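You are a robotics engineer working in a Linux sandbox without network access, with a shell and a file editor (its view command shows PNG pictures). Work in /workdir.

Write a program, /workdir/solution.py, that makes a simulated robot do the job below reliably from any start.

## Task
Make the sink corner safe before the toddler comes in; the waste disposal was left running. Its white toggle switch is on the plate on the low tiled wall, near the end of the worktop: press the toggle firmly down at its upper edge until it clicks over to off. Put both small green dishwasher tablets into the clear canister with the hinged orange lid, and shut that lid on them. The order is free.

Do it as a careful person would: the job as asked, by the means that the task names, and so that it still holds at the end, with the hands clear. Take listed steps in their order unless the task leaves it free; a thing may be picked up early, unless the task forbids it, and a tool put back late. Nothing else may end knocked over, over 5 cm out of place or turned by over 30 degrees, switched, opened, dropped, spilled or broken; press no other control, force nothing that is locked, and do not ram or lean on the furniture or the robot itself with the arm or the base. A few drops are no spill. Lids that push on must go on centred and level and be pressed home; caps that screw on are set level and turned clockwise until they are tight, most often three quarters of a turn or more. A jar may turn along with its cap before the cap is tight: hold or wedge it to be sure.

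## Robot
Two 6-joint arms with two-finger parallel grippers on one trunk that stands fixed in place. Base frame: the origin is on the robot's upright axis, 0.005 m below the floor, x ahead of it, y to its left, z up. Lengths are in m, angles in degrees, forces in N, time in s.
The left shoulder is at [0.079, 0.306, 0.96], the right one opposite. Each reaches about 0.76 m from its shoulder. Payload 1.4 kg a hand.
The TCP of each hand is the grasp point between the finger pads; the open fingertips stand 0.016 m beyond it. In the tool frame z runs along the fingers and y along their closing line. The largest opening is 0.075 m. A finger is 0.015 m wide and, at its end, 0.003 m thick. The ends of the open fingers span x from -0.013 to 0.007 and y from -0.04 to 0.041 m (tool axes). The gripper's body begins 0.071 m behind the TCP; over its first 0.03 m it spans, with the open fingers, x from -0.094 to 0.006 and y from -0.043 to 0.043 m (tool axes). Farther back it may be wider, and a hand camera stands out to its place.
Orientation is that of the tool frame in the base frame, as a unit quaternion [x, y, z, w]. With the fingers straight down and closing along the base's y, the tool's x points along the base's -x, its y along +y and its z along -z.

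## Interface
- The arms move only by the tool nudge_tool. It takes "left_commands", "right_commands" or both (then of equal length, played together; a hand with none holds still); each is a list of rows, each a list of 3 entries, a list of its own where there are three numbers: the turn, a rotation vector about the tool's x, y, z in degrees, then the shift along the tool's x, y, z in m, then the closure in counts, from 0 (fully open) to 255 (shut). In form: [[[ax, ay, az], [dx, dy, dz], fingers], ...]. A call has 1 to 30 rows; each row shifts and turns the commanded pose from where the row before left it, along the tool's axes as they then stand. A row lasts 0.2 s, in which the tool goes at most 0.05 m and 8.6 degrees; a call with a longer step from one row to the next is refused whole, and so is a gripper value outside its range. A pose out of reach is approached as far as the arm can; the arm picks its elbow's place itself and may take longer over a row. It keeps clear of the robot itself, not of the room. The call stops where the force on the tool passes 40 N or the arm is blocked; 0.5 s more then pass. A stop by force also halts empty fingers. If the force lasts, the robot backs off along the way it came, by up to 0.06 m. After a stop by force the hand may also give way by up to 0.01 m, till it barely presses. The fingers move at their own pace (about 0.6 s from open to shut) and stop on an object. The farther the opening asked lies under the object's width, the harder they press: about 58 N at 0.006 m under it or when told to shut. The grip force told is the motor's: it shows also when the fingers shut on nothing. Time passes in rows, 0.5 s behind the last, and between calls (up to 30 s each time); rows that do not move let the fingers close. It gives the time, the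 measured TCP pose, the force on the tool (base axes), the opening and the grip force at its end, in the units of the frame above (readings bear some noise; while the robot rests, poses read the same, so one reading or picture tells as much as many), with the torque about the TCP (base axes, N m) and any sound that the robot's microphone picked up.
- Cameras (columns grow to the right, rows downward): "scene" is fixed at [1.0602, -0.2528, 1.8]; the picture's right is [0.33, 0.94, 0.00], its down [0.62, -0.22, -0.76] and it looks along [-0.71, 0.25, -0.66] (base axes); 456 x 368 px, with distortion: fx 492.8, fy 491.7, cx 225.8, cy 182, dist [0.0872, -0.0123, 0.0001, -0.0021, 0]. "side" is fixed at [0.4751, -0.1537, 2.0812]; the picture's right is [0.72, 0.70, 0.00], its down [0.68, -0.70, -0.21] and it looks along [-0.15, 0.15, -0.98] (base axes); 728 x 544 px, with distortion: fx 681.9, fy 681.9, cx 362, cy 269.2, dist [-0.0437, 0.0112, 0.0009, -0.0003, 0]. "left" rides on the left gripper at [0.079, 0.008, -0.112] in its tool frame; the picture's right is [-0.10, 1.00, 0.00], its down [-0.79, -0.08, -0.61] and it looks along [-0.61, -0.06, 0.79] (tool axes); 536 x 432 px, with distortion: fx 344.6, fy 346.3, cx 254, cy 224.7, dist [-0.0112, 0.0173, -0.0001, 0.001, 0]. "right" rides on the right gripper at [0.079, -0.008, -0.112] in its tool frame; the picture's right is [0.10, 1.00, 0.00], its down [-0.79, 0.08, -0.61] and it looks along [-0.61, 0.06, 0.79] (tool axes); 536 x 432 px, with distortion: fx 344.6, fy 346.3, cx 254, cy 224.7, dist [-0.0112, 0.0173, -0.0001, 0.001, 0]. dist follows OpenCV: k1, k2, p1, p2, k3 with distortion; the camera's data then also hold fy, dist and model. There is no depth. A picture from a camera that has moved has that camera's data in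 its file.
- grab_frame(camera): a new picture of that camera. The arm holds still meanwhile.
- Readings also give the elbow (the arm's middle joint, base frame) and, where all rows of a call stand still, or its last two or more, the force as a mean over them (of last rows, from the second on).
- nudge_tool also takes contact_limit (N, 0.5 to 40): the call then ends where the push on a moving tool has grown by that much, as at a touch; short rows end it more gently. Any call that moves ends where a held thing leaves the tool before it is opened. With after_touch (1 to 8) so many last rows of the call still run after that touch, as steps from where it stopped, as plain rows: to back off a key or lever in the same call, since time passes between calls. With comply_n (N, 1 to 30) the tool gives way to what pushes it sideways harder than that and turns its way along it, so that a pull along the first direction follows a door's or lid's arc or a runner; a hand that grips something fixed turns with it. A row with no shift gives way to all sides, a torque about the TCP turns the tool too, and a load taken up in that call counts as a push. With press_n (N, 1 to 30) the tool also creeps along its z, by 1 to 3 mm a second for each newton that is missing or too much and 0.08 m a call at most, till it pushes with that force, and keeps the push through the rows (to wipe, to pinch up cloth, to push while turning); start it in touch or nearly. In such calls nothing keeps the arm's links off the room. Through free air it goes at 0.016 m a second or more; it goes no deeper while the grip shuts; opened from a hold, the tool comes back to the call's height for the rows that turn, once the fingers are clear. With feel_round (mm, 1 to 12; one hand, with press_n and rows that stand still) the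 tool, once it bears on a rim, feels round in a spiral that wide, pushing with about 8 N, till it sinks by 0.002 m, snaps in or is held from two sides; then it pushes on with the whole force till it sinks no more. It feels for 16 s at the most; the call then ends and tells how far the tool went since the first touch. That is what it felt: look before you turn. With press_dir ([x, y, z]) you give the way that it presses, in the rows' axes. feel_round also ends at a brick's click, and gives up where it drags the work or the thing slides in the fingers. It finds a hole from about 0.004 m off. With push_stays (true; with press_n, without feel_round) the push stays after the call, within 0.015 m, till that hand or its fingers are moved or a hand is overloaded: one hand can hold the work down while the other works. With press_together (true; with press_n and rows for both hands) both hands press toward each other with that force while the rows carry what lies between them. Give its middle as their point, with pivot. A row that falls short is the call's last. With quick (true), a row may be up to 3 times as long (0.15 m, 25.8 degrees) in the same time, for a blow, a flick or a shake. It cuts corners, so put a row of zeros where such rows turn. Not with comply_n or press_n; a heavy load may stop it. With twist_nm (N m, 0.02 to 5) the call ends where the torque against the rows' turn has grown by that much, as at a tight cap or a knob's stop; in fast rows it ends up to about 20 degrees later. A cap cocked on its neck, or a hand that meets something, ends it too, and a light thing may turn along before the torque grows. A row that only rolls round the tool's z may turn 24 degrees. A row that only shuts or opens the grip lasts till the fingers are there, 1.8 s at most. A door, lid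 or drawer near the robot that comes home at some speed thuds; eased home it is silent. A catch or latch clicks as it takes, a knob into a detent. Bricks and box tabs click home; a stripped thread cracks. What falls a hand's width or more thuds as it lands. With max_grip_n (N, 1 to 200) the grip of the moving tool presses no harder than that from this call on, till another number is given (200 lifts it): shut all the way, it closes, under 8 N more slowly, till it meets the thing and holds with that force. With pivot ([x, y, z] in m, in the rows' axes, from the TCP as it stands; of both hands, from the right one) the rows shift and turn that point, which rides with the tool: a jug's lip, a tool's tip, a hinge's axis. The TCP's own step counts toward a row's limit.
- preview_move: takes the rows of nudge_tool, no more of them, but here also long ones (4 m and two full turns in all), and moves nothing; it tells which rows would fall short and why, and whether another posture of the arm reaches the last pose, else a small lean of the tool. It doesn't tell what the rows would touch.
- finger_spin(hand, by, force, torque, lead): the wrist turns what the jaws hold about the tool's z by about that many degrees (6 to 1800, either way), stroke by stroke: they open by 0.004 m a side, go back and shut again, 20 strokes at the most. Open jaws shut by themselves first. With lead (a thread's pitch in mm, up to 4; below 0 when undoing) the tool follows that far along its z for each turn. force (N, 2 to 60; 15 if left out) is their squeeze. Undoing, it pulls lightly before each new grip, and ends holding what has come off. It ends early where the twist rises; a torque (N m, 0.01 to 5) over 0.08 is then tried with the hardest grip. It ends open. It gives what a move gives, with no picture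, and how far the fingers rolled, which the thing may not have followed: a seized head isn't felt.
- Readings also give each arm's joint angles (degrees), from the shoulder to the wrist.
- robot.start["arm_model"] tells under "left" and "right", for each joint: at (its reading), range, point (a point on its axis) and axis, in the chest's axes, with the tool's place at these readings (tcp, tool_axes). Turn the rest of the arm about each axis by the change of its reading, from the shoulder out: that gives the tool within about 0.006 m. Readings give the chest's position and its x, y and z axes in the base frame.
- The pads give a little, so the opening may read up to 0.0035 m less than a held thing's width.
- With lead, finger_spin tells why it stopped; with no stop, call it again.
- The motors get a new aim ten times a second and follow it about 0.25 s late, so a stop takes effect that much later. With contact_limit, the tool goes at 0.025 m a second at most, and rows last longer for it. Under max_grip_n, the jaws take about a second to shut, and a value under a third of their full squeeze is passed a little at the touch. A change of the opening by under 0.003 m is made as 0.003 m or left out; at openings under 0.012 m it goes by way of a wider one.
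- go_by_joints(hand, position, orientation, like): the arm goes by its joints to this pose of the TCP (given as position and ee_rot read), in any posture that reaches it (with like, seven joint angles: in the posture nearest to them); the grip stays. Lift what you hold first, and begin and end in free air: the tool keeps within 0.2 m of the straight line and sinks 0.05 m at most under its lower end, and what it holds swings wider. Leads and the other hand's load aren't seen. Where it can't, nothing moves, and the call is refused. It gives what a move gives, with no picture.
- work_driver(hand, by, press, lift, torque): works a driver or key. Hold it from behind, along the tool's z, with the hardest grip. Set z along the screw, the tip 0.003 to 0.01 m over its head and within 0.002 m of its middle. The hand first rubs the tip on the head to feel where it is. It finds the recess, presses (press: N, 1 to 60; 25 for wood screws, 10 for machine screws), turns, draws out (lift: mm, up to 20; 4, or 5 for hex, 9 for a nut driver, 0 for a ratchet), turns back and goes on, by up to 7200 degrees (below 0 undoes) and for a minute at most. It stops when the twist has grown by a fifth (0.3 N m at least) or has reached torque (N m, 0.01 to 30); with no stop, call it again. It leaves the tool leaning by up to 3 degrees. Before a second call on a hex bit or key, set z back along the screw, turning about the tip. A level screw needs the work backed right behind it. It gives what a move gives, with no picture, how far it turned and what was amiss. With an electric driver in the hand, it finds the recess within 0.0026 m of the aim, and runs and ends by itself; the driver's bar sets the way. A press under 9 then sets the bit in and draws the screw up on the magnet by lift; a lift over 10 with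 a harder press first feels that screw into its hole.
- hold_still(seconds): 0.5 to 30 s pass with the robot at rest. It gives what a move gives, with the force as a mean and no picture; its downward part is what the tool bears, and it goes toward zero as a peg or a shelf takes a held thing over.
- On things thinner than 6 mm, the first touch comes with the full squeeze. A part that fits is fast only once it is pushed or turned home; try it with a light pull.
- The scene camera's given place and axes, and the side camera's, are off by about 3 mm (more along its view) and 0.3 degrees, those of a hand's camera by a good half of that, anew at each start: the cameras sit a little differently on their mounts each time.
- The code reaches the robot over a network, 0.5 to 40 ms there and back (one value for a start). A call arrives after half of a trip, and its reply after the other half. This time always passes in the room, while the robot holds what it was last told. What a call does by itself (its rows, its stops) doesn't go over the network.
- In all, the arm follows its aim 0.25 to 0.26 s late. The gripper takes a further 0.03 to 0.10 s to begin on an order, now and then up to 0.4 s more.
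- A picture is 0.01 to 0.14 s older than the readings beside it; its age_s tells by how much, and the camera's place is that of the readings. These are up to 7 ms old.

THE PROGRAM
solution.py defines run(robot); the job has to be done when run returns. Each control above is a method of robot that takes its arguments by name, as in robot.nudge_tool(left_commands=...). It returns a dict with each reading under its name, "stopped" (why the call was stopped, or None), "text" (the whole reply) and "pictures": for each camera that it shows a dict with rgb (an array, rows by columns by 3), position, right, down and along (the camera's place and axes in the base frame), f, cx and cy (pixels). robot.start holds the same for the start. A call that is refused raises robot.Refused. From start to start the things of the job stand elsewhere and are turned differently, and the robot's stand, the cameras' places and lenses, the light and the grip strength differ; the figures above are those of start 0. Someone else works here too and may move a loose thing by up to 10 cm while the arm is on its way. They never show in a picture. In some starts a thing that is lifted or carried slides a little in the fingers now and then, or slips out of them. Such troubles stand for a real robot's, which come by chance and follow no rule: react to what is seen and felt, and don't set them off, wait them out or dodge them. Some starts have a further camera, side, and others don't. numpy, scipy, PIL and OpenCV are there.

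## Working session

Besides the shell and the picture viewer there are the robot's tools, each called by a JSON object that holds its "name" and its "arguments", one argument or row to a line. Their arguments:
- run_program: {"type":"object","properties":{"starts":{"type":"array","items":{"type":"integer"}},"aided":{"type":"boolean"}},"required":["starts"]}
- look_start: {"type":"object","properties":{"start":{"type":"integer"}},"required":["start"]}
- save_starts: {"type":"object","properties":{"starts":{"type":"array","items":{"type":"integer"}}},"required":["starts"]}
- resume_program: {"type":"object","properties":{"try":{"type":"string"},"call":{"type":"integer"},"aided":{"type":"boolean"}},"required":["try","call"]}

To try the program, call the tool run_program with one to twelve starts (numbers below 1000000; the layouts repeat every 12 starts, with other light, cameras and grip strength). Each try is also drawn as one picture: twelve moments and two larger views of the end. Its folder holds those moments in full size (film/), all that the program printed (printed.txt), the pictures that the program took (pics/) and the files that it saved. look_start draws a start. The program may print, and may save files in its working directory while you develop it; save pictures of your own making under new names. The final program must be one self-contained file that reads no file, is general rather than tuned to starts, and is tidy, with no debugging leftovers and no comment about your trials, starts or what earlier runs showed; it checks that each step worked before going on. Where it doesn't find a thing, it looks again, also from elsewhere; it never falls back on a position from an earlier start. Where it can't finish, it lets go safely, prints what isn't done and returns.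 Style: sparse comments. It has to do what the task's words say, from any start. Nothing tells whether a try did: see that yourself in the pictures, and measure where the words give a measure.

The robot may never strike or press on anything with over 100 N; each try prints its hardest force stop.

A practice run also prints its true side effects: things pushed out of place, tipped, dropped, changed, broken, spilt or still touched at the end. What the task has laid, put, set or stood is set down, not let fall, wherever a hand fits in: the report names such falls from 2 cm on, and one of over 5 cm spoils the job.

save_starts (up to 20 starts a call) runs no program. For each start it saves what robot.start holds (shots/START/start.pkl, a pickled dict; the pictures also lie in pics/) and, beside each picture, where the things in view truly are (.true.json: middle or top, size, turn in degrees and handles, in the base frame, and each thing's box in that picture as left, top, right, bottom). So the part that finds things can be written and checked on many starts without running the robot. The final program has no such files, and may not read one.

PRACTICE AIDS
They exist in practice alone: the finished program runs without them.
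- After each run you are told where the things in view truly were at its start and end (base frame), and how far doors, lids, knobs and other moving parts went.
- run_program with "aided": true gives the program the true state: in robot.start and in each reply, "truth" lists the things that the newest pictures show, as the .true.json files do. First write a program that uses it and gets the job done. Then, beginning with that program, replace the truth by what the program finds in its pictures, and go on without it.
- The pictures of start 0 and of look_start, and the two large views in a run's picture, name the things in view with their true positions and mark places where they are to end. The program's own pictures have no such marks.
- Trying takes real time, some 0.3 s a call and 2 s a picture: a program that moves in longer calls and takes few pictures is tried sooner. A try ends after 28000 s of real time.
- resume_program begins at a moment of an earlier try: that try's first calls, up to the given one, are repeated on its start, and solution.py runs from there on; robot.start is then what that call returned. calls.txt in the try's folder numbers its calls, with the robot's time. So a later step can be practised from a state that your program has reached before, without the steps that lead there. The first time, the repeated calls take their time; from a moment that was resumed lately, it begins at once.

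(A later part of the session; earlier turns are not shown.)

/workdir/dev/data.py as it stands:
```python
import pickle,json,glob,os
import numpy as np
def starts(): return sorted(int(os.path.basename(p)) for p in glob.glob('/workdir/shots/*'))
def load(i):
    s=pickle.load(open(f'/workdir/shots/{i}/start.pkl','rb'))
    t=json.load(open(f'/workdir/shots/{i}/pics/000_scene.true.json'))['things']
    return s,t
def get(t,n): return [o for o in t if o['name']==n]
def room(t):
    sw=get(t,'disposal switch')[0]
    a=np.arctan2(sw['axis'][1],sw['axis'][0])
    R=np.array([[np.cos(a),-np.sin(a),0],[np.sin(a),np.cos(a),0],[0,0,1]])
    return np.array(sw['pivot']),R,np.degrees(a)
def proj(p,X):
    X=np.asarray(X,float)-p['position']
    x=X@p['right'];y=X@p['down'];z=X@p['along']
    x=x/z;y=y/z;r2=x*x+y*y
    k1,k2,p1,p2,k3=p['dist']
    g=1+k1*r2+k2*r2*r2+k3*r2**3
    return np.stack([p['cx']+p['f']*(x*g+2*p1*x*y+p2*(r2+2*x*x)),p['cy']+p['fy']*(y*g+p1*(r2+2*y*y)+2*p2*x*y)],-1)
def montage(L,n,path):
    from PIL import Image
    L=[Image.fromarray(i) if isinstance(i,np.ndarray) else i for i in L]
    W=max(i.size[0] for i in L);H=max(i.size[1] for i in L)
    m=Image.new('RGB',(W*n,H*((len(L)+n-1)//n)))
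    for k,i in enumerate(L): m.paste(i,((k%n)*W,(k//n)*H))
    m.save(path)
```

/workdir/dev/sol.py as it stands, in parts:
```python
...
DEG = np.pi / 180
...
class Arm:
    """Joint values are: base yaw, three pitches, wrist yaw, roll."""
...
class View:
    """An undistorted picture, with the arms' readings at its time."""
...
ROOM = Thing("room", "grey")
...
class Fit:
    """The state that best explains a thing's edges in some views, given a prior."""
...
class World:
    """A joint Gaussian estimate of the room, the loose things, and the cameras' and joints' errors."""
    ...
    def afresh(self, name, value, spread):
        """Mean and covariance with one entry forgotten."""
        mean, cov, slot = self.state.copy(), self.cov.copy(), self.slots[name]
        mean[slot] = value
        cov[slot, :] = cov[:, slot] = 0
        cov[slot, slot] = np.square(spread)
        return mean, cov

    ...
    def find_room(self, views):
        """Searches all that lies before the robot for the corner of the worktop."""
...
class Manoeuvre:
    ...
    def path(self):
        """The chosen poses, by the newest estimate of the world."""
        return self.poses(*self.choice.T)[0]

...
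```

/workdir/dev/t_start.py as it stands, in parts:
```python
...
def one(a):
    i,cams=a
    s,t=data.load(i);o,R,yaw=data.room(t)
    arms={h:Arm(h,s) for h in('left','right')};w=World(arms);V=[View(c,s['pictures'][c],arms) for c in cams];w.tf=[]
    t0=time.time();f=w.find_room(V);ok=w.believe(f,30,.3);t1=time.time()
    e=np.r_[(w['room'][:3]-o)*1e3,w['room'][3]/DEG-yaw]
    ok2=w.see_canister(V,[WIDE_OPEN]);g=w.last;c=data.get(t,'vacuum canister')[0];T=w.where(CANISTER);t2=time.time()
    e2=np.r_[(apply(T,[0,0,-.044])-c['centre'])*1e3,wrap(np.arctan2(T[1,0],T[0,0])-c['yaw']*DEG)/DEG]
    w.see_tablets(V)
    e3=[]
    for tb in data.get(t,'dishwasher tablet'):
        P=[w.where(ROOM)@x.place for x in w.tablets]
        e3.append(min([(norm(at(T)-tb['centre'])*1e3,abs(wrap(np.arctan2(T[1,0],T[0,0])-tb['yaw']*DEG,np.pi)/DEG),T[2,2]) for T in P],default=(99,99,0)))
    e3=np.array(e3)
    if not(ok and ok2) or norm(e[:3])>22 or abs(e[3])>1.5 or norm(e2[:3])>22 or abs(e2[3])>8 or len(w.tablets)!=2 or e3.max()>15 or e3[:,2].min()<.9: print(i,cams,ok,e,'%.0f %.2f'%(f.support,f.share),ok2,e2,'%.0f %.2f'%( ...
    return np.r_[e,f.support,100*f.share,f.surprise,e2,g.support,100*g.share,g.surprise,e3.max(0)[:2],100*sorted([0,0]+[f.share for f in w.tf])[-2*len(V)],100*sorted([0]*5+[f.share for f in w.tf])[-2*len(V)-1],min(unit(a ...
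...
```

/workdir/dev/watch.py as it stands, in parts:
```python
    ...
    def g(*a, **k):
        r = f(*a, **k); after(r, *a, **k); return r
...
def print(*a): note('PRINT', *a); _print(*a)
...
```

{"name": "run_program", "arguments": {
  "starts": [120000,130011,140008,150005,160002,170012,180009,190014]
}}

```text
start 120000: the program ran to its end; ended at 370 s after 236 calls; force stops 0; side effects: none; picture: runs/023_start120000/film.png
truly, at the start (base frame, m): disposal switch middle [0.476, -0.261, 1.038], turned to 40.0 degrees (shut 0.0, open 40.0); dishwasher tablet middle [0.588, 0.18, 0.926], turned 57.0 degrees; vacuum canister middle [0.454, 0.03, 0.967], turned 20.0 degrees; dishwasher tablet middle [0.514, 0.233, 0.926], turned -48.0 degrees; vacuum canister lid middle [0.424, 0.112, 1.077], turned to 100.0 degrees (shut 0.0, open 100.0); dishwasher start button middle [0.398, 0.263, 0.795], slid to -0.0 (shut 0.0, open 0.002); vacuum canister pump middle [0.399, 0.18, 1.051], slid to -0.0 (shut 0.0, open 0.03); dishwasher program dial middle [0.676, 0.275, 0.801], turned to 0.0 degrees (shut 0.0, open 240.0); vacuum canister release button middle [0.454, 0.136, 1.105], slid to -0.0 (shut 0.0, open 0.004); vacuum indicator peg middle [0.385, 0.114, 1.104], slid to -0.0 (shut 0.0, open 0.01); drying mat middle [0.51, 0.042, 0.922], its own corners [[0.692, -0.073, 0.923], [0.701, 0.128, 0.923], [0.337, 0.144, 0.921], [0.325, -0.045, 0.922]], 97% lying open; tea box middle [-0.19, -0.539, 0.874], turned -178.0 degrees
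truly, at the end (base frame, m): disposal switch middle [0.476, -0.261, 1.029], turned to -0.0 degrees (shut 0.0, open 40.0); dishwasher tablet middle [0.47, 0.007, 0.952], turned 65.0 degrees; vacuum canister middle [0.454, 0.029, 0.967], turned 20.0 degrees; dishwasher tablet middle [0.46, 0.005, 0.937], turned 11.0 degrees; vacuum canister lid middle [0.455, 0.026, 1.022], turned to -0.0 degrees (shut 0.0, open 100.0); vacuum indicator peg middle [0.432, -0.014, 1.031], slid to -0.0 (shut 0.0, open 0.01); vacuum canister pump middle [0.451, 0.038, 1.097], slid to -0.0 (shut 0.0, open 0.03); vacuum canister release button middle [0.5, 0.011, 1.029], slid to -0.0 (shut 0.0, open 0.004); drying mat middle [0.51, 0.042, 0.922], its own corners [[0.692, -0.073, 0.923], [0.701, 0.128, 0.923], [0.338, 0.144, 0.921], [0.325, -0.045, 0.922]], 97% lying open; pacifier middle [0.655, 0.013, 0.943], turned 93.0 degrees; bottle nipple middle [0.68, -0.172, 0.946], turned 91.0 degrees; shelf riser middle [0.403, -0.429, 1.234], turned 91.0 degrees; pill bottle middle [0.39, -0.387, 1.369], turned 106.0 degrees; plastic cup middle [0.775, -0.08, 1.015], turned 91.0 degrees; pill bottle middle [0.436, -0.387, 1.376], turned 112.0 degrees; travel tumbler middle [0.543, -0.448, 1.229], turned 91.0 degrees
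truly, parts that move: disposal switch turns from 0 (shut) to 40 (open) degrees: 40 at the start, -0 to 40 on the way, -0 at the end; vacuum canister lid turns from 0 (shut) to 100 (open) degrees: 100 at the start, -0 to 100 on the way, -0 at the end; dishwasher start button slides from 0 (shut) to 2 (open) mm: -0 at the start, -0 to -0 on the way, -0 at the end; vacuum canister pump slides from 0 (shut) to 30 (open) mm: -0 at the start, -0 to -0 on the way, -0 at the end; dishwasher program dial turns from 0 (shut) to 240 (open) degrees: 0 at the start, 0 to 0 on the way, 0 at the end; vacuum canister release button slides from 0 (shut) to 4 (open) mm: -0 at the start, -0 to -0 on the way, -0 at the end; vacuum indicator peg slides from 0 (shut) to 10 (open) mm: -0 at the start, -0 to -0 on the way, -0 at the end; dishwasher power button slides from 0 (shut) to 2 (open) mm: -0 at the start, -0 to -0 on the way, -0 at the end
   heard 79 click
   heard 217 thud

start 130011: the program ran to its end; ended at 355 s after 230 calls; force stops 0; side effects: none; picture: runs/023_start130011/film.png
truly, at the start (base frame, m): disposal switch middle [0.551, -0.315, 1.044], turned to 40.0 degrees (shut 0.0, open 40.0); dishwasher tablet middle [0.671, 0.185, 0.932], turned 34.0 degrees; vacuum canister middle [0.509, 0.02, 0.974], turned -28.0 degrees; dishwasher tablet middle [0.46, 0.196, 0.932], turned -150.0 degrees; vacuum canister lid middle [0.551, 0.099, 1.082], turned to 100.0 degrees (shut 0.0, open 100.0); vacuum canister pump middle [0.585, 0.162, 1.055], slid to -0.0 (shut 0.0, open 0.03); vacuum indicator peg middle [0.526, 0.13, 1.109], slid to -0.0 (shut 0.0, open 0.01); vacuum canister release button middle [0.589, 0.093, 1.11], slid to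 -0.0 (shut 0.0, open 0.004); drying mat middle [0.598, -0.019, 0.928], its own corners [[0.782, -0.129, 0.929], [0.779, 0.072, 0.93], [0.452, 0.089, 0.928], [0.406, -0.096, 0.928]], 93% lying open; dishwasher program dial middle [0.766, 0.214, 0.807], turned to 0.0 degrees (shut 0.0, open 240.0)
truly, at the end (base frame, m): disposal switch middle [0.551, -0.315, 1.036], turned to -0.0 degrees (shut 0.0, open 40.0); vacuum canister middle [0.509, 0.019, 0.974], turned -28.0 degrees; dishwasher tablet middle [0.507, 0.008, 0.945], turned 147.0 degrees; vacuum canister lid middle [0.508, 0.017, 1.028], turned to -0.0 degrees (shut 0.0, open 100.0); vacuum indicator peg middle [0.462, 0.008, 1.038], slid to -0.0 (shut 0.0, open 0.01); vacuum canister pump middle [0.514, 0.028, 1.104], slid to -0.0 (shut 0.0, open 0.03); shelf riser middle [0.473, -0.482, 1.24], turned 89.0 degrees; vacuum canister release button middle [0.525, -0.026, 1.035], slid to -0.0 (shut 0.0, open 0.004); pill bottle middle [0.462, -0.439, 1.375], turned 104.0 degrees; medicine basket middle [0.473, -0.482, 1.402], turned 89.0 degrees; travel tumbler middle [0.613, -0.504, 1.235], turned 89.0 degrees; pill bottle middle [0.507, -0.44, 1.382], turned 110.0 degrees; pill bottle middle [0.457, -0.486, 1.392], turned 89.0 degrees; pill bottle middle [0.501, -0.487, 1.377], turned 114.0 degrees; pill bottle cap middle [0.462, -0.439, 1.412], turned 104.0 degrees; drying mat middle [0.598, -0.019, 0.928], its own corners [[0.782, -0.129, 0.929], [0.779, 0.072, 0.93], [0.453, 0.089, 0.928], [0.406, -0.096, 0.928]], 93% lying open
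truly, parts that move: disposal switch turns from 0 (shut) to 40 (open) degrees: 40 at the start, -0 to 40 on the way, -0 at the end; vacuum canister lid turns from 0 (shut) to 100 (open) degrees: 100 at the start, -0 to 100 on the way, -0 at the end; vacuum canister pump slides from 0 (shut) to 30 (open) mm: -0 at the start, -0 to -0 on the way, -0 at the end; vacuum indicator peg slides from 0 (shut) to 10 (open) mm: -0 at the start, -0 to -0 on the way, -0 at the end; vacuum canister release button slides from 0 (shut) to 4 (open) mm: -0 at the start, -0 to -0 on the way, -0 at the end; dishwasher program dial turns from 0 (shut) to 240 (open) degrees: 0 at the start, 0 to 0 on the way, 0 at the end
   heard 71 click
   heard 211 thud

start 140008: the program ran to its end; ended at 338 s after 217 calls; force stops 0; side effects: none; picture: runs/023_start140008/film.png
truly, at the start (base frame, m): disposal switch middle [0.524, -0.352, 1.036], turned to 40.0 degrees (shut 0.0, open 40.0); dishwasher tablet middle [0.673, 0.091, 0.924], turned -138.0 degrees; vacuum canister middle [0.479, -0.038, 0.966], turned -104.0 degrees; dishwasher tablet middle [0.458, 0.11, 0.924], turned 164.0 degrees; vacuum canister lid middle [0.566, -0.061, 1.074], turned to 100.0 degrees (shut 0.0, open 100.0); dishwasher start button middle [0.486, 0.176, 0.793], slid to -0.0 (shut 0.0, open 0.002); drying mat middle [0.547, -0.053, 0.92], its own corners [[0.731, -0.167, 0.922], [0.735, 0.031, 0.921], [0.407, 0.065, 0.92], [0.356, -0.13, 0.917]], 95% lying open; vacuum canister release button middle [0.569, -0.099, 1.101], slid to -0.0 (shut 0.0, open 0.004); vacuum canister pump middle [0.635, -0.078, 1.047], slid to -0.0 (shut 0.0, open 0.03); vacuum indicator peg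 middle [0.589, -0.03, 1.101], slid to -0.0 (shut 0.0, open 0.01); pacifier middle [0.692, -0.087, 0.941], turned 98.0 degrees; bottle nipple middle [0.734, -0.278, 0.944], turned 86.0 degrees
truly, at the end (base frame, m): disposal switch middle [0.524, -0.352, 1.028], turned to -0.0 degrees (shut 0.0, open 40.0); dishwasher tablet middle [0.519, -0.068, 0.94], turned -104.0 degrees; vacuum canister middle [0.477, -0.038, 0.966], turned -104.0 degrees; dishwasher tablet middle [0.474, -0.054, 0.935], turned 159.0 degrees; vacuum canister lid middle [0.475, -0.038, 1.02], turned to -0.0 degrees (shut 0.0, open 100.0); vacuum canister release button middle [0.437, -0.066, 1.027], slid to -0.0 (shut 0.0, open 0.004); vacuum canister pump middle [0.488, -0.043, 1.096], slid to -0.0 (shut 0.0, open 0.03); vacuum indicator peg middle [0.455, 0.004, 1.031], slid to -0.0 (shut 0.0, open 0.01); pill bottle middle [0.429, -0.471, 1.367], turned 102.0 degrees; shelf riser middle [0.438, -0.514, 1.232], turned 86.0 degrees; pill bottle middle [0.475, -0.474, 1.374], turned 107.0 degrees; pill bottle cap middle [0.429, -0.471, 1.404], turned 102.0 degrees; medicine basket middle [0.438, -0.514, 1.394], turned 86.0 degrees; pill bottle middle [0.422, -0.518, 1.384], turned 86.0 degrees; pill bottle cap middle [0.475, -0.474, 1.419], turned 107.0 degrees; drying mat middle [0.546, -0.053, 0.92], its own corners [[0.731, -0.167, 0.922], [0.735, 0.031, 0.921], [0.406, 0.065, 0.92], [0.356, -0.13, 0.917]], 96% lying open
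truly, parts that move: disposal switch turns from 0 (shut) to 40 (open) degrees: 40 at the start, -0 to 40 on the way, -0 at the end; vacuum canister lid turns from 0 (shut) to 100 (open) degrees: 100 at the start, -0 to 100 on the way, -0 at the end; dishwasher start button slides from 0 (shut) to 2 (open) mm: -0 at the start, -0 to -0 on the way, -0 at the end; vacuum canister release button slides from 0 (shut) to 4 (open) mm: -0 at the start, -0 to -0 on the way, -0 at the end; vacuum canister pump slides from 0 (shut) to 30 (open) mm: -0 at the start, -0 to -0 on the way, -0 at the end; vacuum indicator peg slides from 0 (shut) to 10 (open) mm: -0 at the start, -0 to -0 on the way, -0 at the end
   heard 63 click
   heard 195 thud

start 150005: the program ran to its end; ended at 512 s after 335 calls; force stops 0; side effects: none; picture: runs/023_start150005/film.png
truly, at the start (base frame, m): disposal switch middle [0.551, -0.308, 1.041], turned to 40.0 degrees (shut 0.0, open 40.0); dishwasher tablet middle [0.654, 0.191, 0.929], turned 33.0 degrees; vacuum canister middle [0.549, -0.096, 0.969], turned 81.0 degrees; dishwasher tablet middle [0.571, 0.15, 0.929], turned 12.0 degrees; vacuum canister lid middle [0.462, -0.088, 1.079], turned to 100.0 degrees (shut 0.0, open 100.0); dishwasher start button middle [0.415, 0.204, 0.798], slid to -0.0 (shut 0.0, open 0.002); vacuum canister pump middle [0.391, -0.076, 1.053], slid to -0.0 (shut 0.0, open 0.03); vacuum indicator peg middle [0.442, -0.123, 1.105], slid to -0.0 (shut 0.0, open 0.01); dishwasher program dial middle [0.69, 0.246, 0.804], turned to 0.0 degrees (shut 0.0, open 240.0); vacuum canister release button middle [0.455, -0.052, 1.109], slid to -0.0 (shut 0.0, open 0.004); drying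 mat middle [0.558, -0.008, 0.925], its own corners [[0.75, -0.099, 0.927], [0.741, 0.094, 0.926], [0.364, 0.074, 0.925], [0.402, -0.125, 0.925]], 96% lying open; pacifier middle [0.7, -0.027, 0.945], turned 91.0 degrees
truly, at the end (base frame, m): disposal switch middle [0.551, -0.308, 1.033], turned to -0.0 degrees (shut 0.0, open 40.0); dishwasher tablet middle [0.577, -0.098, 0.955], turned -20.0 degrees; vacuum canister middle [0.549, -0.096, 0.969], turned 82.0 degrees; dishwasher tablet middle [0.57, -0.095, 0.941], turned -7.0 degrees; vacuum canister lid middle [0.551, -0.099, 1.024], turned to -0.0 degrees (shut 0.0, open 100.0); vacuum canister pump middle [0.539, -0.101, 1.099], slid to -0.0 (shut 0.0, open 0.03); pill bottle middle [0.48, -0.443, 1.372], turned 112.0 degrees; shelf riser middle [0.497, -0.484, 1.237], turned 97.0 degrees; pill bottle middle [0.525, -0.438, 1.379], turned 118.0 degrees; pill bottle cap middle [0.48, -0.443, 1.409], turned 112.0 degrees; vacuum indicator peg middle [0.576, -0.14, 1.031], slid to -0.0 (shut 0.0, open 0.01); medicine basket middle [0.497, -0.484, 1.399], turned 97.0 degrees; pill bottle middle [0.482, -0.49, 1.389], turned 97.0 degrees; pill bottle middle [0.526, -0.485, 1.374], turned 122.0 degrees; pill bottle cap middle [0.525, -0.438, 1.424], turned 118.0 degrees; vacuum canister release button middle [0.586, -0.068, 1.033], slid to -0.0 (shut 0.0, open 0.004)
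truly, parts that move: disposal switch turns from 0 (shut) to 40 (open) degrees: 40 at the start, -0 to 40 on the way, -0 at the end; vacuum canister lid turns from 0 (shut) to 100 (open) degrees: 100 at the start, -0 to 100 on the way, -0 at the end; dishwasher start button slides from 0 (shut) to 2 (open) mm: -0 at the start, -0 to -0 on the way, -0 at the end; vacuum canister pump slides from 0 (shut) to 30 (open) mm: -0 at the start, -0 to -0 on the way, -0 at the end; vacuum indicator peg slides from 0 (shut) to 10 (open) mm: -0 at the start, -0 to -0 on the way, -0 at the end; dishwasher program dial turns from 0 (shut) to 240 (open) degrees: 0 at the start, 0 to 0 on the way, 0 at the end; vacuum canister release button slides from 0 (shut) to 4 (open) mm: -0 at the start, -0 to -0 on the way, -0 at the end
   heard 69 click
   heard 310 thud

start 160002: the program ran to its end; ended at 338 s after 216 calls; force stops 0; side effects: none; picture: runs/023_start160002/film.png
truly, at the start (base frame, m): disposal switch middle [0.692, -0.102, 1.025], turned to 40.0 degrees (shut 0.0, open 40.0); dishwasher tablet middle [0.485, 0.406, 0.914], turned -171.0 degrees; vacuum canister middle [0.542, 0.108, 0.956], turned 146.0 degrees; dishwasher tablet middle [0.401, 0.254, 0.914], turned 68.0 degrees; vacuum canister lid middle [0.491, 0.037, 1.065], turned to 100.0 degrees (shut 0.0, open 100.0); dishwasher start button middle [0.289, 0.241, 0.782], slid to -0.0 (shut 0.0, open 0.002); dishwasher program dial middle [0.491, 0.433, 0.788], turned to 0.0 degrees (shut 0.0, open 240.0); dishwasher power button middle [0.54, 0.464, 0.782], slid to -0.0 (shut 0.0, open 0.002); vacuum canister pump middle [0.452, -0.023, 1.04], slid to -0.0 (shut 0.0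, open 0.03); drying mat middle [0.53, 0.145, 0.909], its own corners [[0.733, 0.175, 0.911], [0.617, 0.336, 0.911], [0.329, 0.095, 0.909], [0.476, -0.043, 0.909]], 95% lying open; vacuum indicator peg middle [0.513, 0.005, 1.094], slid to -0.0 (shut 0.0, open 0.01); pacifier middle [0.653, 0.213, 0.929], turned 125.0 degrees; vacuum canister release button middle [0.454, 0.047, 1.093], slid to -0.0 (shut 0.0, open 0.004)
truly, at the end (base frame, m): disposal switch middle [0.692, -0.102, 1.017], turned to -0.0 degrees (shut 0.0, open 40.0); vacuum canister middle [0.543, 0.108, 0.955], turned 146.0 degrees; vacuum canister lid middle [0.545, 0.112, 1.01], turned to -0.0 degrees (shut 0.0, open 100.0); vacuum canister release button middle [0.532, 0.157, 1.016], slid to -0.0 (shut 0.0, open 0.004); vacuum canister pump middle [0.538, 0.103, 1.085], slid to -0.0 (shut 0.0, open 0.03); drying mat middle [0.53, 0.145, 0.909], its own corners [[0.733, 0.176, 0.911], [0.617, 0.336, 0.911], [0.329, 0.095, 0.909], [0.476, -0.043, 0.909]], 96% lying open; vacuum indicator peg middle [0.591, 0.116, 1.019], slid to -0.0 (shut 0.0, open 0.01); pacifier middle [0.653, 0.213, 0.929], turned 125.0 degrees; water bottle middle [0.767, 0.378, 1.008], turned -168.0 degrees; shelf riser middle [0.748, -0.277, 1.221], turned 132.0 degrees; pill bottle middle [0.711, -0.254, 1.356], turned 147.0 degrees
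truly, parts that move: disposal switch turns from 0 (shut) to 40 (open) degrees: 40 at the start, -0 to 40 on the way, -0 at the end; vacuum canister lid turns from 0 (shut) to 100 (open) degrees: 100 at the start, -0 to 100 on the way, -0 at the end; dishwasher start button slides from 0 (shut) to 2 (open) mm: -0 at the start, -0 to -0 on the way, -0 at the end; dishwasher program dial turns from 0 (shut) to 240 (open) degrees: 0 at the start, 0 to 0 on the way, 0 at the end; dishwasher power button slides from 0 (shut) to 2 (open) mm: -0 at the start, -0 to -0 on the way, -0 at the end; vacuum canister pump slides from 0 (shut) to 30 (open) mm: -0 at the start, -0 to -0 on the way, -0 at the end; vacuum indicator peg slides from 0 (shut) to 10 (open) mm: -0 at the start, -0 to -0 on the way, -0 at the end; vacuum canister release button slides from 0 (shut) to 4 (open) mm: -0 at the start, -0 to -0 on the way, -0 at the end
   heard 69 click
   heard 193 thud

start 170012: the program ran to its end; ended at 362 s after 211 calls; force stops 0; side effects: none; picture: runs/023_start170012/film.png
truly, at the start (base frame, m): disposal switch middle [0.494, -0.308, 1.041], turned to 40.0 degrees (shut 0.0, open 40.0); dishwasher tablet middle [0.591, 0.204, 0.93], turned -16.0 degrees; vacuum canister middle [0.53, 0.054, 0.971], turned -27.0 degrees; dishwasher tablet middle [0.389, 0.163, 0.93], turned 180.0 degrees; vacuum canister lid middle [0.57, 0.134, 1.079], turned to 100.0 degrees (shut 0.0, open 100.0); dishwasher start button middle [0.462, 0.22, 0.798], slid to -0.0 (shut 0.0, open 0.002); vacuum canister pump middle [0.603, 0.197, 1.053], slid to -0.0 (shut 0.0, open 0.03); vacuum indicator peg middle [0.545, 0.164, 1.107], slid to -0.0 (shut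 0.0, open 0.01); vacuum canister release button middle [0.608, 0.128, 1.108], slid to -0.0 (shut 0.0, open 0.004); drying mat middle [0.558, -0.01, 0.925], its own corners [[0.732, -0.133, 0.927], [0.751, 0.064, 0.927], [0.413, 0.109, 0.925], [0.363, -0.084, 0.925]], 95% lying open
truly, at the end (base frame, m): disposal switch middle [0.494, -0.308, 1.033], turned to -0.0 degrees (shut 0.0, open 40.0); dishwasher tablet middle [0.54, 0.067, 0.946], turned -41.0 degrees; vacuum canister middle [0.53, 0.053, 0.971], turned -28.0 degrees; dishwasher tablet middle [0.535, 0.033, 0.94], turned 160.0 degrees; vacuum canister lid middle [0.528, 0.051, 1.025], turned to -0.0 degrees (shut 0.0, open 100.0); vacuum indicator peg middle [0.482, 0.041, 1.035], slid to -0.0 (shut 0.0, open 0.01); vacuum canister release button middle [0.546, 0.008, 1.032], slid to -0.0 (shut 0.0, open 0.004); vacuum canister pump middle [0.534, 0.062, 1.101], slid to -0.0 (shut 0.0, open 0.03); drying mat middle [0.558, -0.01, 0.925], its own corners [[0.732, -0.133, 0.927], [0.751, 0.064, 0.927], [0.413, 0.109, 0.925], [0.363, -0.084, 0.925]], 95% lying open; dishwasher start button middle [0.462, 0.22, 0.798], slid to -0.0 (shut 0.0, open 0.002); pacifier middle [0.7, -0.057, 0.947], turned 98.0 degrees; bottle nipple middle [0.705, -0.237, 0.95], turned 86.0 degrees; shelf riser middle [0.406, -0.47, 1.237], turned 86.0 degrees; pill bottle middle [0.398, -0.427, 1.372], turned 101.0 degrees; pill bottle middle [0.443, -0.43, 1.38], turned 107.0 degrees; plastic cup middle [0.807, -0.154, 1.018], turned 86.0 degrees
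truly, parts that move: disposal switch turns from 0 (shut) to 40 (open) degrees: 40 at the start, -0 to 40 on the way, -0 at the end; vacuum canister lid turns from 0 (shut) to 100 (open) degrees: 100 at the start, -0 to 100 on the way, -0 at the end; dishwasher start button slides from 0 (shut) to 2 (open) mm: -0 at the start, -0 to -0 on the way, -0 at the end; vacuum canister pump slides from 0 (shut) to 30 (open) mm: -0 at the start, -0 to -0 on the way, -0 at the end; vacuum indicator peg slides from 0 (shut) to 10 (open) mm: -0 at the start, -0 to -0 on the way, -0 at the end; vacuum canister release button slides from 0 (shut) to 4 (open) mm: -0 at the start, -0 to -0 on the way, -0 at the end; white pantry lower left door turns from 0 (shut) to 100 (open) degrees: 0 at the start, 0 to 0 on the way, 0 at the end; dishwasher program dial turns from 0 (shut) to 240 (open) degrees: 0 at the start, 0 to 0 on the way, 0 at the end
   heard 69 click
   heard 189 thud

start 180009: the program ran to its end; ended at 344 s after 218 calls; force stops 0; side effects: none; picture: runs/023_start180009/film.png
truly, at the start (base frame, m): disposal switch middle [0.759, -0.064, 1.029], turned to 40.0 degrees (shut 0.0, open 40.0); dishwasher tablet middle [0.57, 0.47, 0.918], turned 90.0 degrees; vacuum canister middle [0.572, 0.038, 0.958], turned -6.0 degrees; dishwasher tablet middle [0.372, 0.24, 0.918], turned -119.0 degrees; vacuum canister lid middle [0.583, 0.123, 1.069], turned to 100.0 degrees (shut 0.0, open 100.0); dishwasher start button middle [0.347, 0.268, 0.786], slid to -0.0 (shut 0.0, open 0.002); dishwasher program dial middle [0.543, 0.465, 0.792], turned to 0.0 degrees (shut 0.0, open 240.0); drying mat middle [0.584, 0.18, 0.913], its own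 corners [[0.795, 0.224, 0.915], [0.667, 0.377, 0.915], [0.379, 0.132, 0.913], [0.512, -0.019, 0.913]], 100% lying open; vacuum canister pump middle [0.59, 0.195, 1.044], slid to -0.0 (shut 0.0, open 0.03); pacifier middle [0.72, 0.256, 0.935], turned 144.0 degrees; vacuum indicator peg middle [0.55, 0.141, 1.098], slid to -0.0 (shut 0.0, open 0.01); vacuum canister release button middle [0.621, 0.131, 1.096], slid to -0.0 (shut 0.0, open 0.004); dishwasher door middle [0.546, 0.404, 0.473], turned to -0.0 degrees (shut 0.0, open 88.0)
truly, at the end (base frame, m): disposal switch middle [0.759, -0.064, 1.021], turned to -0.0 degrees (shut 0.0, open 40.0); dishwasher tablet middle [0.575, 0.019, 0.942], turned 83.0 degrees; vacuum canister middle [0.572, 0.037, 0.958], turned -6.0 degrees; dishwasher tablet middle [0.573, 0.011, 0.926], turned 170.0 degrees; vacuum canister lid middle [0.573, 0.033, 1.012], turned to -0.0 degrees (shut 0.0, open 100.0); drying mat middle [0.584, 0.18, 0.913], its own corners [[0.795, 0.224, 0.915], [0.667, 0.377, 0.915], [0.379, 0.132, 0.913], [0.512, -0.019, 0.912]], 100% lying open; vacuum canister pump middle [0.577, 0.043, 1.088], slid to -0.0 (shut 0.0, open 0.03); vacuum indicator peg middle [0.534, 0.007, 1.022], slid to -0.0 (shut 0.0, open 0.01); pacifier middle [0.72, 0.256, 0.935], turned 144.0 degrees; vacuum canister release button middle [0.606, -0.001, 1.017], slid to -0.0 (shut 0.0, open 0.004)
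truly, parts that move: disposal switch turns from 0 (shut) to 40 (open) degrees: 40 at the start, -0 to 40 on the way, -0 at the end; vacuum canister lid turns from 0 (shut) to 100 (open) degrees: 100 at the start, -0 to 100 on the way, -0 at the end; dishwasher start button slides from 0 (shut) to 2 (open) mm: -0 at the start, -0 to -0 on the way, -0 at the end; dishwasher program dial turns from 0 (shut) to 240 (open) degrees: 0 at the start, 0 to 0 on the way, 0 at the end; vacuum canister pump slides from 0 (shut) to 30 (open) mm: -0 at the start, -0 to -0 on the way, -0 at the end; vacuum indicator peg slides from 0 (shut) to 10 (open) mm: -0 at the start, -0 to -0 on the way, -0 at the end; vacuum canister release button slides from 0 (shut) to 4 (open) mm: -0 at the start, -0 to -0 on the way, -0 at the end; dishwasher door turns from 0 (shut) to 88 (open) degrees: -0 at the start, -0 to -0 on the way, -0 at the end
   heard 70 click
   heard 198 thud

start 190014: the program ran to its end; ended at 337 s after 219 calls; force stops 0; side effects: none; picture: runs/023_start190014/film.png
truly, at the start (base frame, m): disposal switch middle [0.692, -0.102, 1.027], turned to 40.0 degrees (shut 0.0, open 40.0); dishwasher tablet middle [0.485, 0.406, 0.916], turned -171.0 degrees; vacuum canister middle [0.542, 0.109, 0.957], turned 146.0 degrees; dishwasher tablet middle [0.401, 0.254, 0.916], turned 68.0 degrees; vacuum canister lid middle [0.492, 0.038, 1.067], turned to 100.0 degrees (shut 0.0, open 100.0); dishwasher start button middle [0.289, 0.241, 0.784], slid to -0.0 (shut 0.0, open 0.002); dishwasher program dial middle [0.491, 0.433, 0.79], turned to 0.0 degrees (shut 0.0, open 240.0); dishwasher power button middle [0.54, 0.464, 0.784],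 slid to -0.0 (shut 0.0, open 0.002); vacuum canister pump middle [0.452, -0.022, 1.042], slid to -0.0 (shut 0.0, open 0.03); drying mat middle [0.531, 0.146, 0.911], its own corners [[0.736, 0.176, 0.913], [0.616, 0.338, 0.913], [0.329, 0.095, 0.911], [0.476, -0.043, 0.911]], 96% lying open; vacuum indicator peg middle [0.513, 0.006, 1.096], slid to -0.0 (shut 0.0, open 0.01); pacifier middle [0.66, 0.211, 0.933], turned 131.0 degrees; vacuum canister release button middle [0.455, 0.048, 1.095], slid to -0.0 (shut 0.0, open 0.004)
truly, at the end (base frame, m): disposal switch middle [0.692, -0.102, 1.019], turned to -0.0 degrees (shut 0.0, open 40.0); vacuum canister middle [0.543, 0.109, 0.957], turned 146.0 degrees; vacuum canister lid middle [0.545, 0.112, 1.012], turned to -0.0 degrees (shut 0.0, open 100.0); vacuum canister release button middle [0.532, 0.157, 1.018], slid to -0.0 (shut 0.0, open 0.004); vacuum canister pump middle [0.538, 0.103, 1.087], slid to -0.0 (shut 0.0, open 0.03); drying mat middle [0.531, 0.146, 0.911], its own corners [[0.736, 0.177, 0.913], [0.616, 0.338, 0.913], [0.329, 0.095, 0.911], [0.476, -0.043, 0.911]], 96% lying open; vacuum indicator peg middle [0.591, 0.117, 1.021], slid to -0.0 (shut 0.0, open 0.01); pacifier middle [0.66, 0.211, 0.933], turned 131.0 degrees; water bottle middle [0.767, 0.378, 1.01], turned -168.0 degrees; shelf riser middle [0.748, -0.277, 1.223], turned 132.0 degrees
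truly, parts that move: disposal switch turns from 0 (shut) to 40 (open) degrees: 40 at the start, -0 to 40 on the way, -0 at the end; vacuum canister lid turns from 0 (shut) to 100 (open) degrees: 100 at the start, -0 to 100 on the way, -0 at the end; dishwasher start button slides from 0 (shut) to 2 (open) mm: -0 at the start, -0 to -0 on the way, -0 at the end; dishwasher program dial turns from 0 (shut) to 240 (open) degrees: 0 at the start, 0 to 0 on the way, 0 at the end; dishwasher power button slides from 0 (shut) to 2 (open) mm: -0 at the start, -0 to -0 on the way, -0 at the end; vacuum canister pump slides from 0 (shut) to 30 (open) mm: -0 at the start, -0 to -0 on the way, -0 at the end; vacuum indicator peg slides from 0 (shut) to 10 (open) mm: -0 at the start, -0 to -0 on the way, -0 at the end; vacuum canister release button slides from 0 (shut) to 4 (open) mm: -0 at the start, -0 to -0 on the way, -0 at the end
   heard 69 click
   heard 194 thud
```

```bash
cd /workdir && cat > dev/verify.py <<'E'
# for each run: the last hand picture before the lid closes that shows the most green, and the last hand picture
import sys,glob,os,re;sys.path.insert(0,'/workdir/dev')
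import data,numpy as np
from PIL import Image,ImageDraw
L=[]
for d in sys.argv[2:]:
    P=sorted(glob.glob(f'/workdir/runs/{d}/pics/*_left.png')+glob.glob(f'/workdir/runs/{d}/pics/*_right.png'))
    for p in [P[int(k)] for k in sys.argv[1].split(',')]:
        im=Image.open(p).convert('RGB').resize((402,324));ImageDraw.Draw(im).text((5,310),d+' '+os.path.basename(p),fill=(255,255,0));L.append(im)
data.montage(L,4,'/workdir/pics/a.png')
E
python3 dev/verify.py -4,-1 023_start130011 023_start160002 023_start190014 023_start150005; grep -h "observed\|PRINT\|route" runs/023_start{130011,160002,190014,120000,170012}/notes.txt | grep -v "stored \[\]" | cut -c1-140 | awk 'NR%2==0'
```

```text
100   167 route left [24, 33] 23 40
158   249 route left [27, 31] 10 40
194   303 observed True loose [] stored [[-40, 332, -98], [-43, 334, -99]]
211   333 PRINT    heard 211 thud
224   344 observed True loose [] stored [[-41, 333, -97], [-44, 335, -98]]
 69   119 PRINT    heard 69 click
131   214 observed True loose [[182, 529, -109]] stored [[33, 266, -96]]
176   276 observed True loose [] stored [[48, 274, -96], [33, 266, -96]]
193   309 PRINT    heard 193 thud
210   326 observed True loose [] stored [[46, 272, -95], [31, 265, -96]]
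 69   119 PRINT    heard 69 click
131   214 observed True loose [[183, 528, -109]] stored [[39, 267, -96]]
176   276 observed True loose [] stored [[38, 266, -95], [35, 245, -92]]
194   307 PRINT    heard 194 thud
213   325 observed True loose [] stored [[37, 266, -95], [34, 245, -92]]
 79   140 PRINT    heard 79 click
149   238 observed True loose [[115, 449, -109]] stored [[-16, 280, -98]]
171   280 route left [22, 18] 23 40
200   320 observed True loose [] stored [[-16, 279, -97], [3, 284, -94]]
217   351 PRINT    heard 217 thud
230   361 observed True loose [] stored [[-16, 282, -97], [3, 287, -93]]
 69   139 PRINT    heard 69 click
143   254 route left [11, 31] 5 40
173   305 observed True loose [] stored [[15, 381, -97], [17, 357, -97]]
189   335 PRINT    heard 189 thud
205   351 observed True loose [] stored [[15, 381, -97], [17, 356, -98]]
```

View /workdir/pics/a.png

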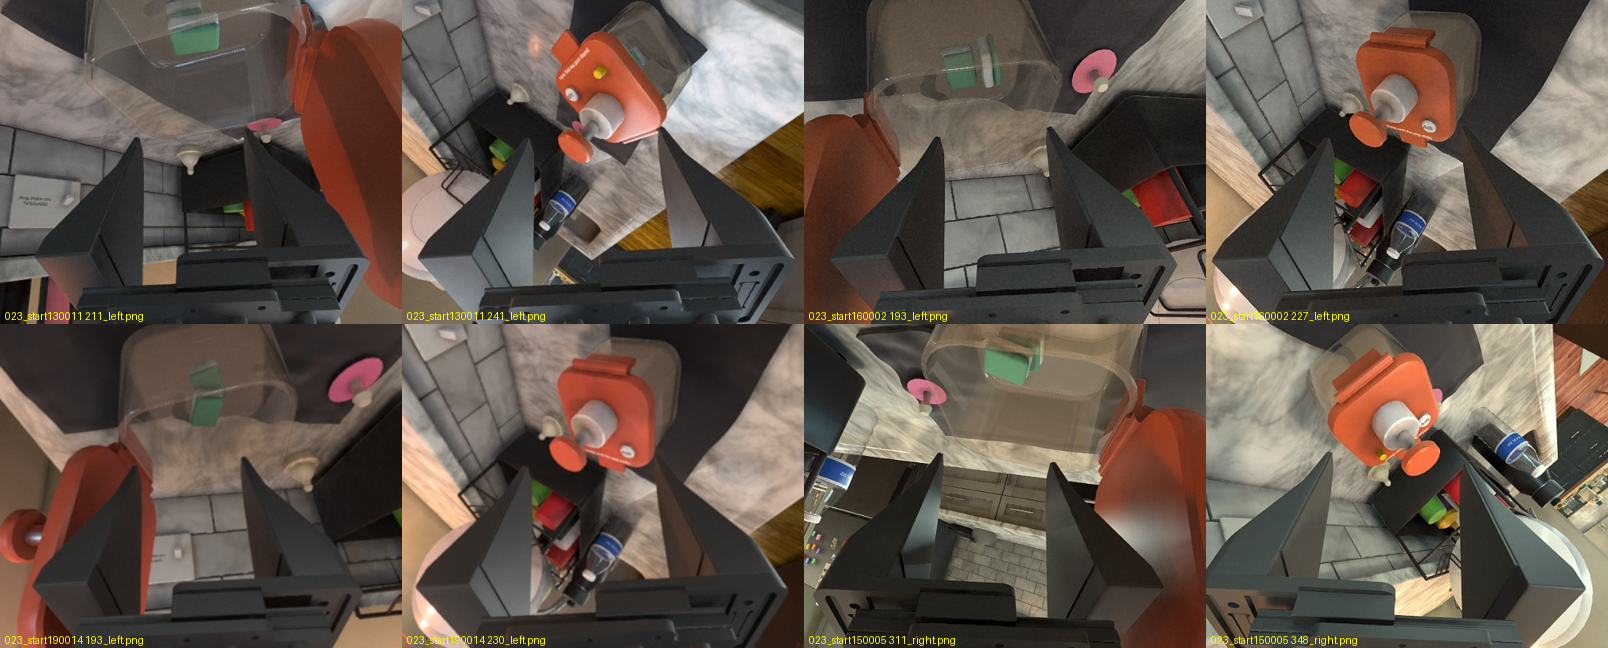

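```bash
cd /workdir/dev && export OMP_NUM_THREADS=1 && sed -i 's/w.see_canister(V,\[WIDE_OPEN\])/w.see_canister(V)/' t_start.py && time timeout 570 python3 t_start.py scene 80; python3 -c "
import data
print(sum('side' in data.load(i)[0]['pictures'] for i in data.starts()))"
```

```text
10 ['scene'] True [-4.3  5.6  2.7  0.3] 195 0.62 True [-4.8  4.1  2.9 -1.4] 40 0.63 2 [12.8 27.7  0.   3.   3.2  1. ] ['26 0.46', '37 0.65', '26 0.45', '37 0.65']
2 ['scene'] True [-1.3  5.4 -3.7 -0.2] 198 0.63 True [ 1.4  0.1 -3.4  0.3] 81 0.60 2 [ 4.1  2.2  1.   6.8 10.5  0. ] ['35 0.60', '25 0.65', '25 0.65', '25 0.65']
9 ['scene'] True [ 6.8 17.5 -5.1  0. ] 99 0.72 True [11.4 10.4 -3.5 -1.6] 34 0.54 2 [25.5  4.7  1.  20.6  2.2  1. ] ['21 0.56', '22 0.57', '21 0.56', '22 0.57']
22 ['scene'] True [-3.4  4.1  6.3  0.3] 193 0.62 True [-8.1 -2.4  6.5  2.4] 41 0.62 1 [108.8  14.7   1.    7.4   0.7   1. ] ['19 0.40', '37 0.56']
33 ['scene'] True [-0.7  0.6 -2.7 -0.1] 151 0.54 True [ 0.9 -3.5 -2.6  0.8] 59 0.50 1 [  4.   1.   1. 302.  30.   1.] ['16 0.35', '31 0.59']
34 ['scene'] True [-0.9 10.8  8.1 -0. ] 209 0.62 True [-3.8  4.8  8.3  1.8] 37 0.59 2 [19.5 30.8  0.   8.8  0.8  1. ] ['19 0.40', '21 0.57', '21 0.57']
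40 ['scene'] False [ -820.    183.  -1024.    -41.3] 56 0.20 False [ -575.   265. -1025.    56.] 12 0.16 0 [99 99  0 99 99  0] []
57 ['scene'] True [-0.4  1.7 -4.5  0.1] 100 0.73 True [ 5.2 -4.6 -2.6  1.3] 42 0.64 1 [  7.    1.1   1.  308.8  30.1   1. ] ['22 0.61', '14 0.36', '14 0.36', '22 0.61']
500008 ['scene'] False [ -820.    183.  -1021.    -41.3] 62 0.29 False [ -572.   272. -1022.    59.] 14 0.23 0 [99 99  0 99 99  0] []
999903 ['scene'] True [ 3.4  6.3 -1.7  0.4] 174 0.62 True [-2.   5.1 -2.5 -0.7] 56 0.49 2 [ 4.9  0.7  1.   9.5 29.3  0. ] ['32 0.48', '36 0.63', '23 0.59']
999906 ['scene'] False [ -775.     44.  -1032.    -41.8] 41 0.18 False [ -617.   125. -1033.  -144.] 19 0.26 0 [99 99  0 99 99  0] ['10 0.28', '11 0.31', '12 0.33', '12 0.33']
80multiprocessing.pool.RemoteTraceback: 
"""
Traceback (most recent call last):
  File "/workdir/dev/t_start.py", line 25, in one
    return np.r_[e,f.support,100*f.share,f.surprise,e2,g.support,100*g.share,g.surprise,e3.max(0)[:2],100*sorted([0,0]+[f.share for f in w.tf])[-2*len(V)],100*sorted([0]*5+[f.share for f in w.tf])[-2*len(V)-1],min(unit(at(inv(w.where(ROOM))@V[0].pose)-x.spot)[2]*100 for x in w.tablets),t1-t0,t2-t1,time.time()-t2]
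                                                                                                                                                                                                                  ~~~^^^^^^^^^^^^^^^^^^^^^^^^^^^^^^^^^^^^^^^^^^^^^^^^^^^^^^^^^^^^^^^^^^^^^^^^^
ValueError: min() iterable argument is empty
"""

The above exception was the direct cause of the following exception:

Traceback (most recent call last):
  File "/workdir/dev/t_start.py", line 28, in <module>
    r=np.array(Pool(2).map(one,[(i,sys.argv[1].split(',')) for i in data.starts()[:int(sys.argv[2])]]))
               ~~~~~~~~~~~^^^^^^^^^^^^^^^^^^^^^^^^^^^^^^^^^^^^^^^^^^^^^^^^^^^^^^^^^^^^^^^^^^^^^^^^^^^^
ValueError: min() iterable argument is empty

real	5m27.491s
user	8m59.861s
sys	0m22.035s
```

```bash
cd /workdir/dev && export OMP_NUM_THREADS=1 && cat > t_room2.py <<'E'
from t_plan import *
import sol
def one(a):
    i,n=a
    s,t=data.load(i);o,R,yaw=data.room(t);out=[]
    for k in range(n):
        sol.RNG=np.random.default_rng(k+i)
        arms={h:Arm(h,s) for h in('left','right')};w=World(arms);V=[View('scene',s['pictures']['scene'],arms)];t0=time.time()
        f=w.find_room(V);e=norm(f.state[:3]-o)
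        out.append((e<.03,round(f.share,2),round(f.support)))
    mean,cov=w.afresh('room',np.r_[o,yaw*DEG],[1,1,.007,1]);g=Fit(w,ROOM,V,mean,mean,cov)
    return i,'true %.2f %.0f'%(g.share,g.support),' '.join('%s%.2f/%d'%('+' if a else '-',b,c) for a,b,c in out),'%.1fs'%(time.time()-t0),sum(not a for a,_,_ in out)
if __name__=='__main__':
    from multiprocessing import Pool
    L=data.starts() if sys.argv[2]=='all' else list(map(int,sys.argv[2:]));b=0
    for o in Pool(2).imap(one,[(i,int(sys.argv[1])) for i in L]):
        b+=o[-1]
        if o[-1] or len(L)<20: print(*o,flush=True)
    print(b,'bad')
E
python3 t_room2.py 6 40 500008 999906 999901; python3 -c "
import data
data.montage([data.load(i)[0]['pictures']['scene']['rgb'] for i in (40,500008,999906,999901)],4,'/workdir/pics/a.png')"
```

```text
40 true 0.65 74 -0.20/53 -0.25/79 +0.65/74 -0.24/79 +0.65/74 -0.20/50 7.2s 4
500008 true 0.66 74 -0.26/84 -0.25/83 -0.26/51 -0.25/83 -0.25/51 -0.29/63 7.3s 6
999906 true 0.65 50 -0.18/42 -0.18/42 +0.66/51 -0.18/42 -0.22/62 -0.17/40 7.2s 5
999901 true 0.74 58 +0.76/59 +0.76/59 +0.76/58 -0.21/48 +0.76/58 +0.76/58 7.1s 1
16 bad
```

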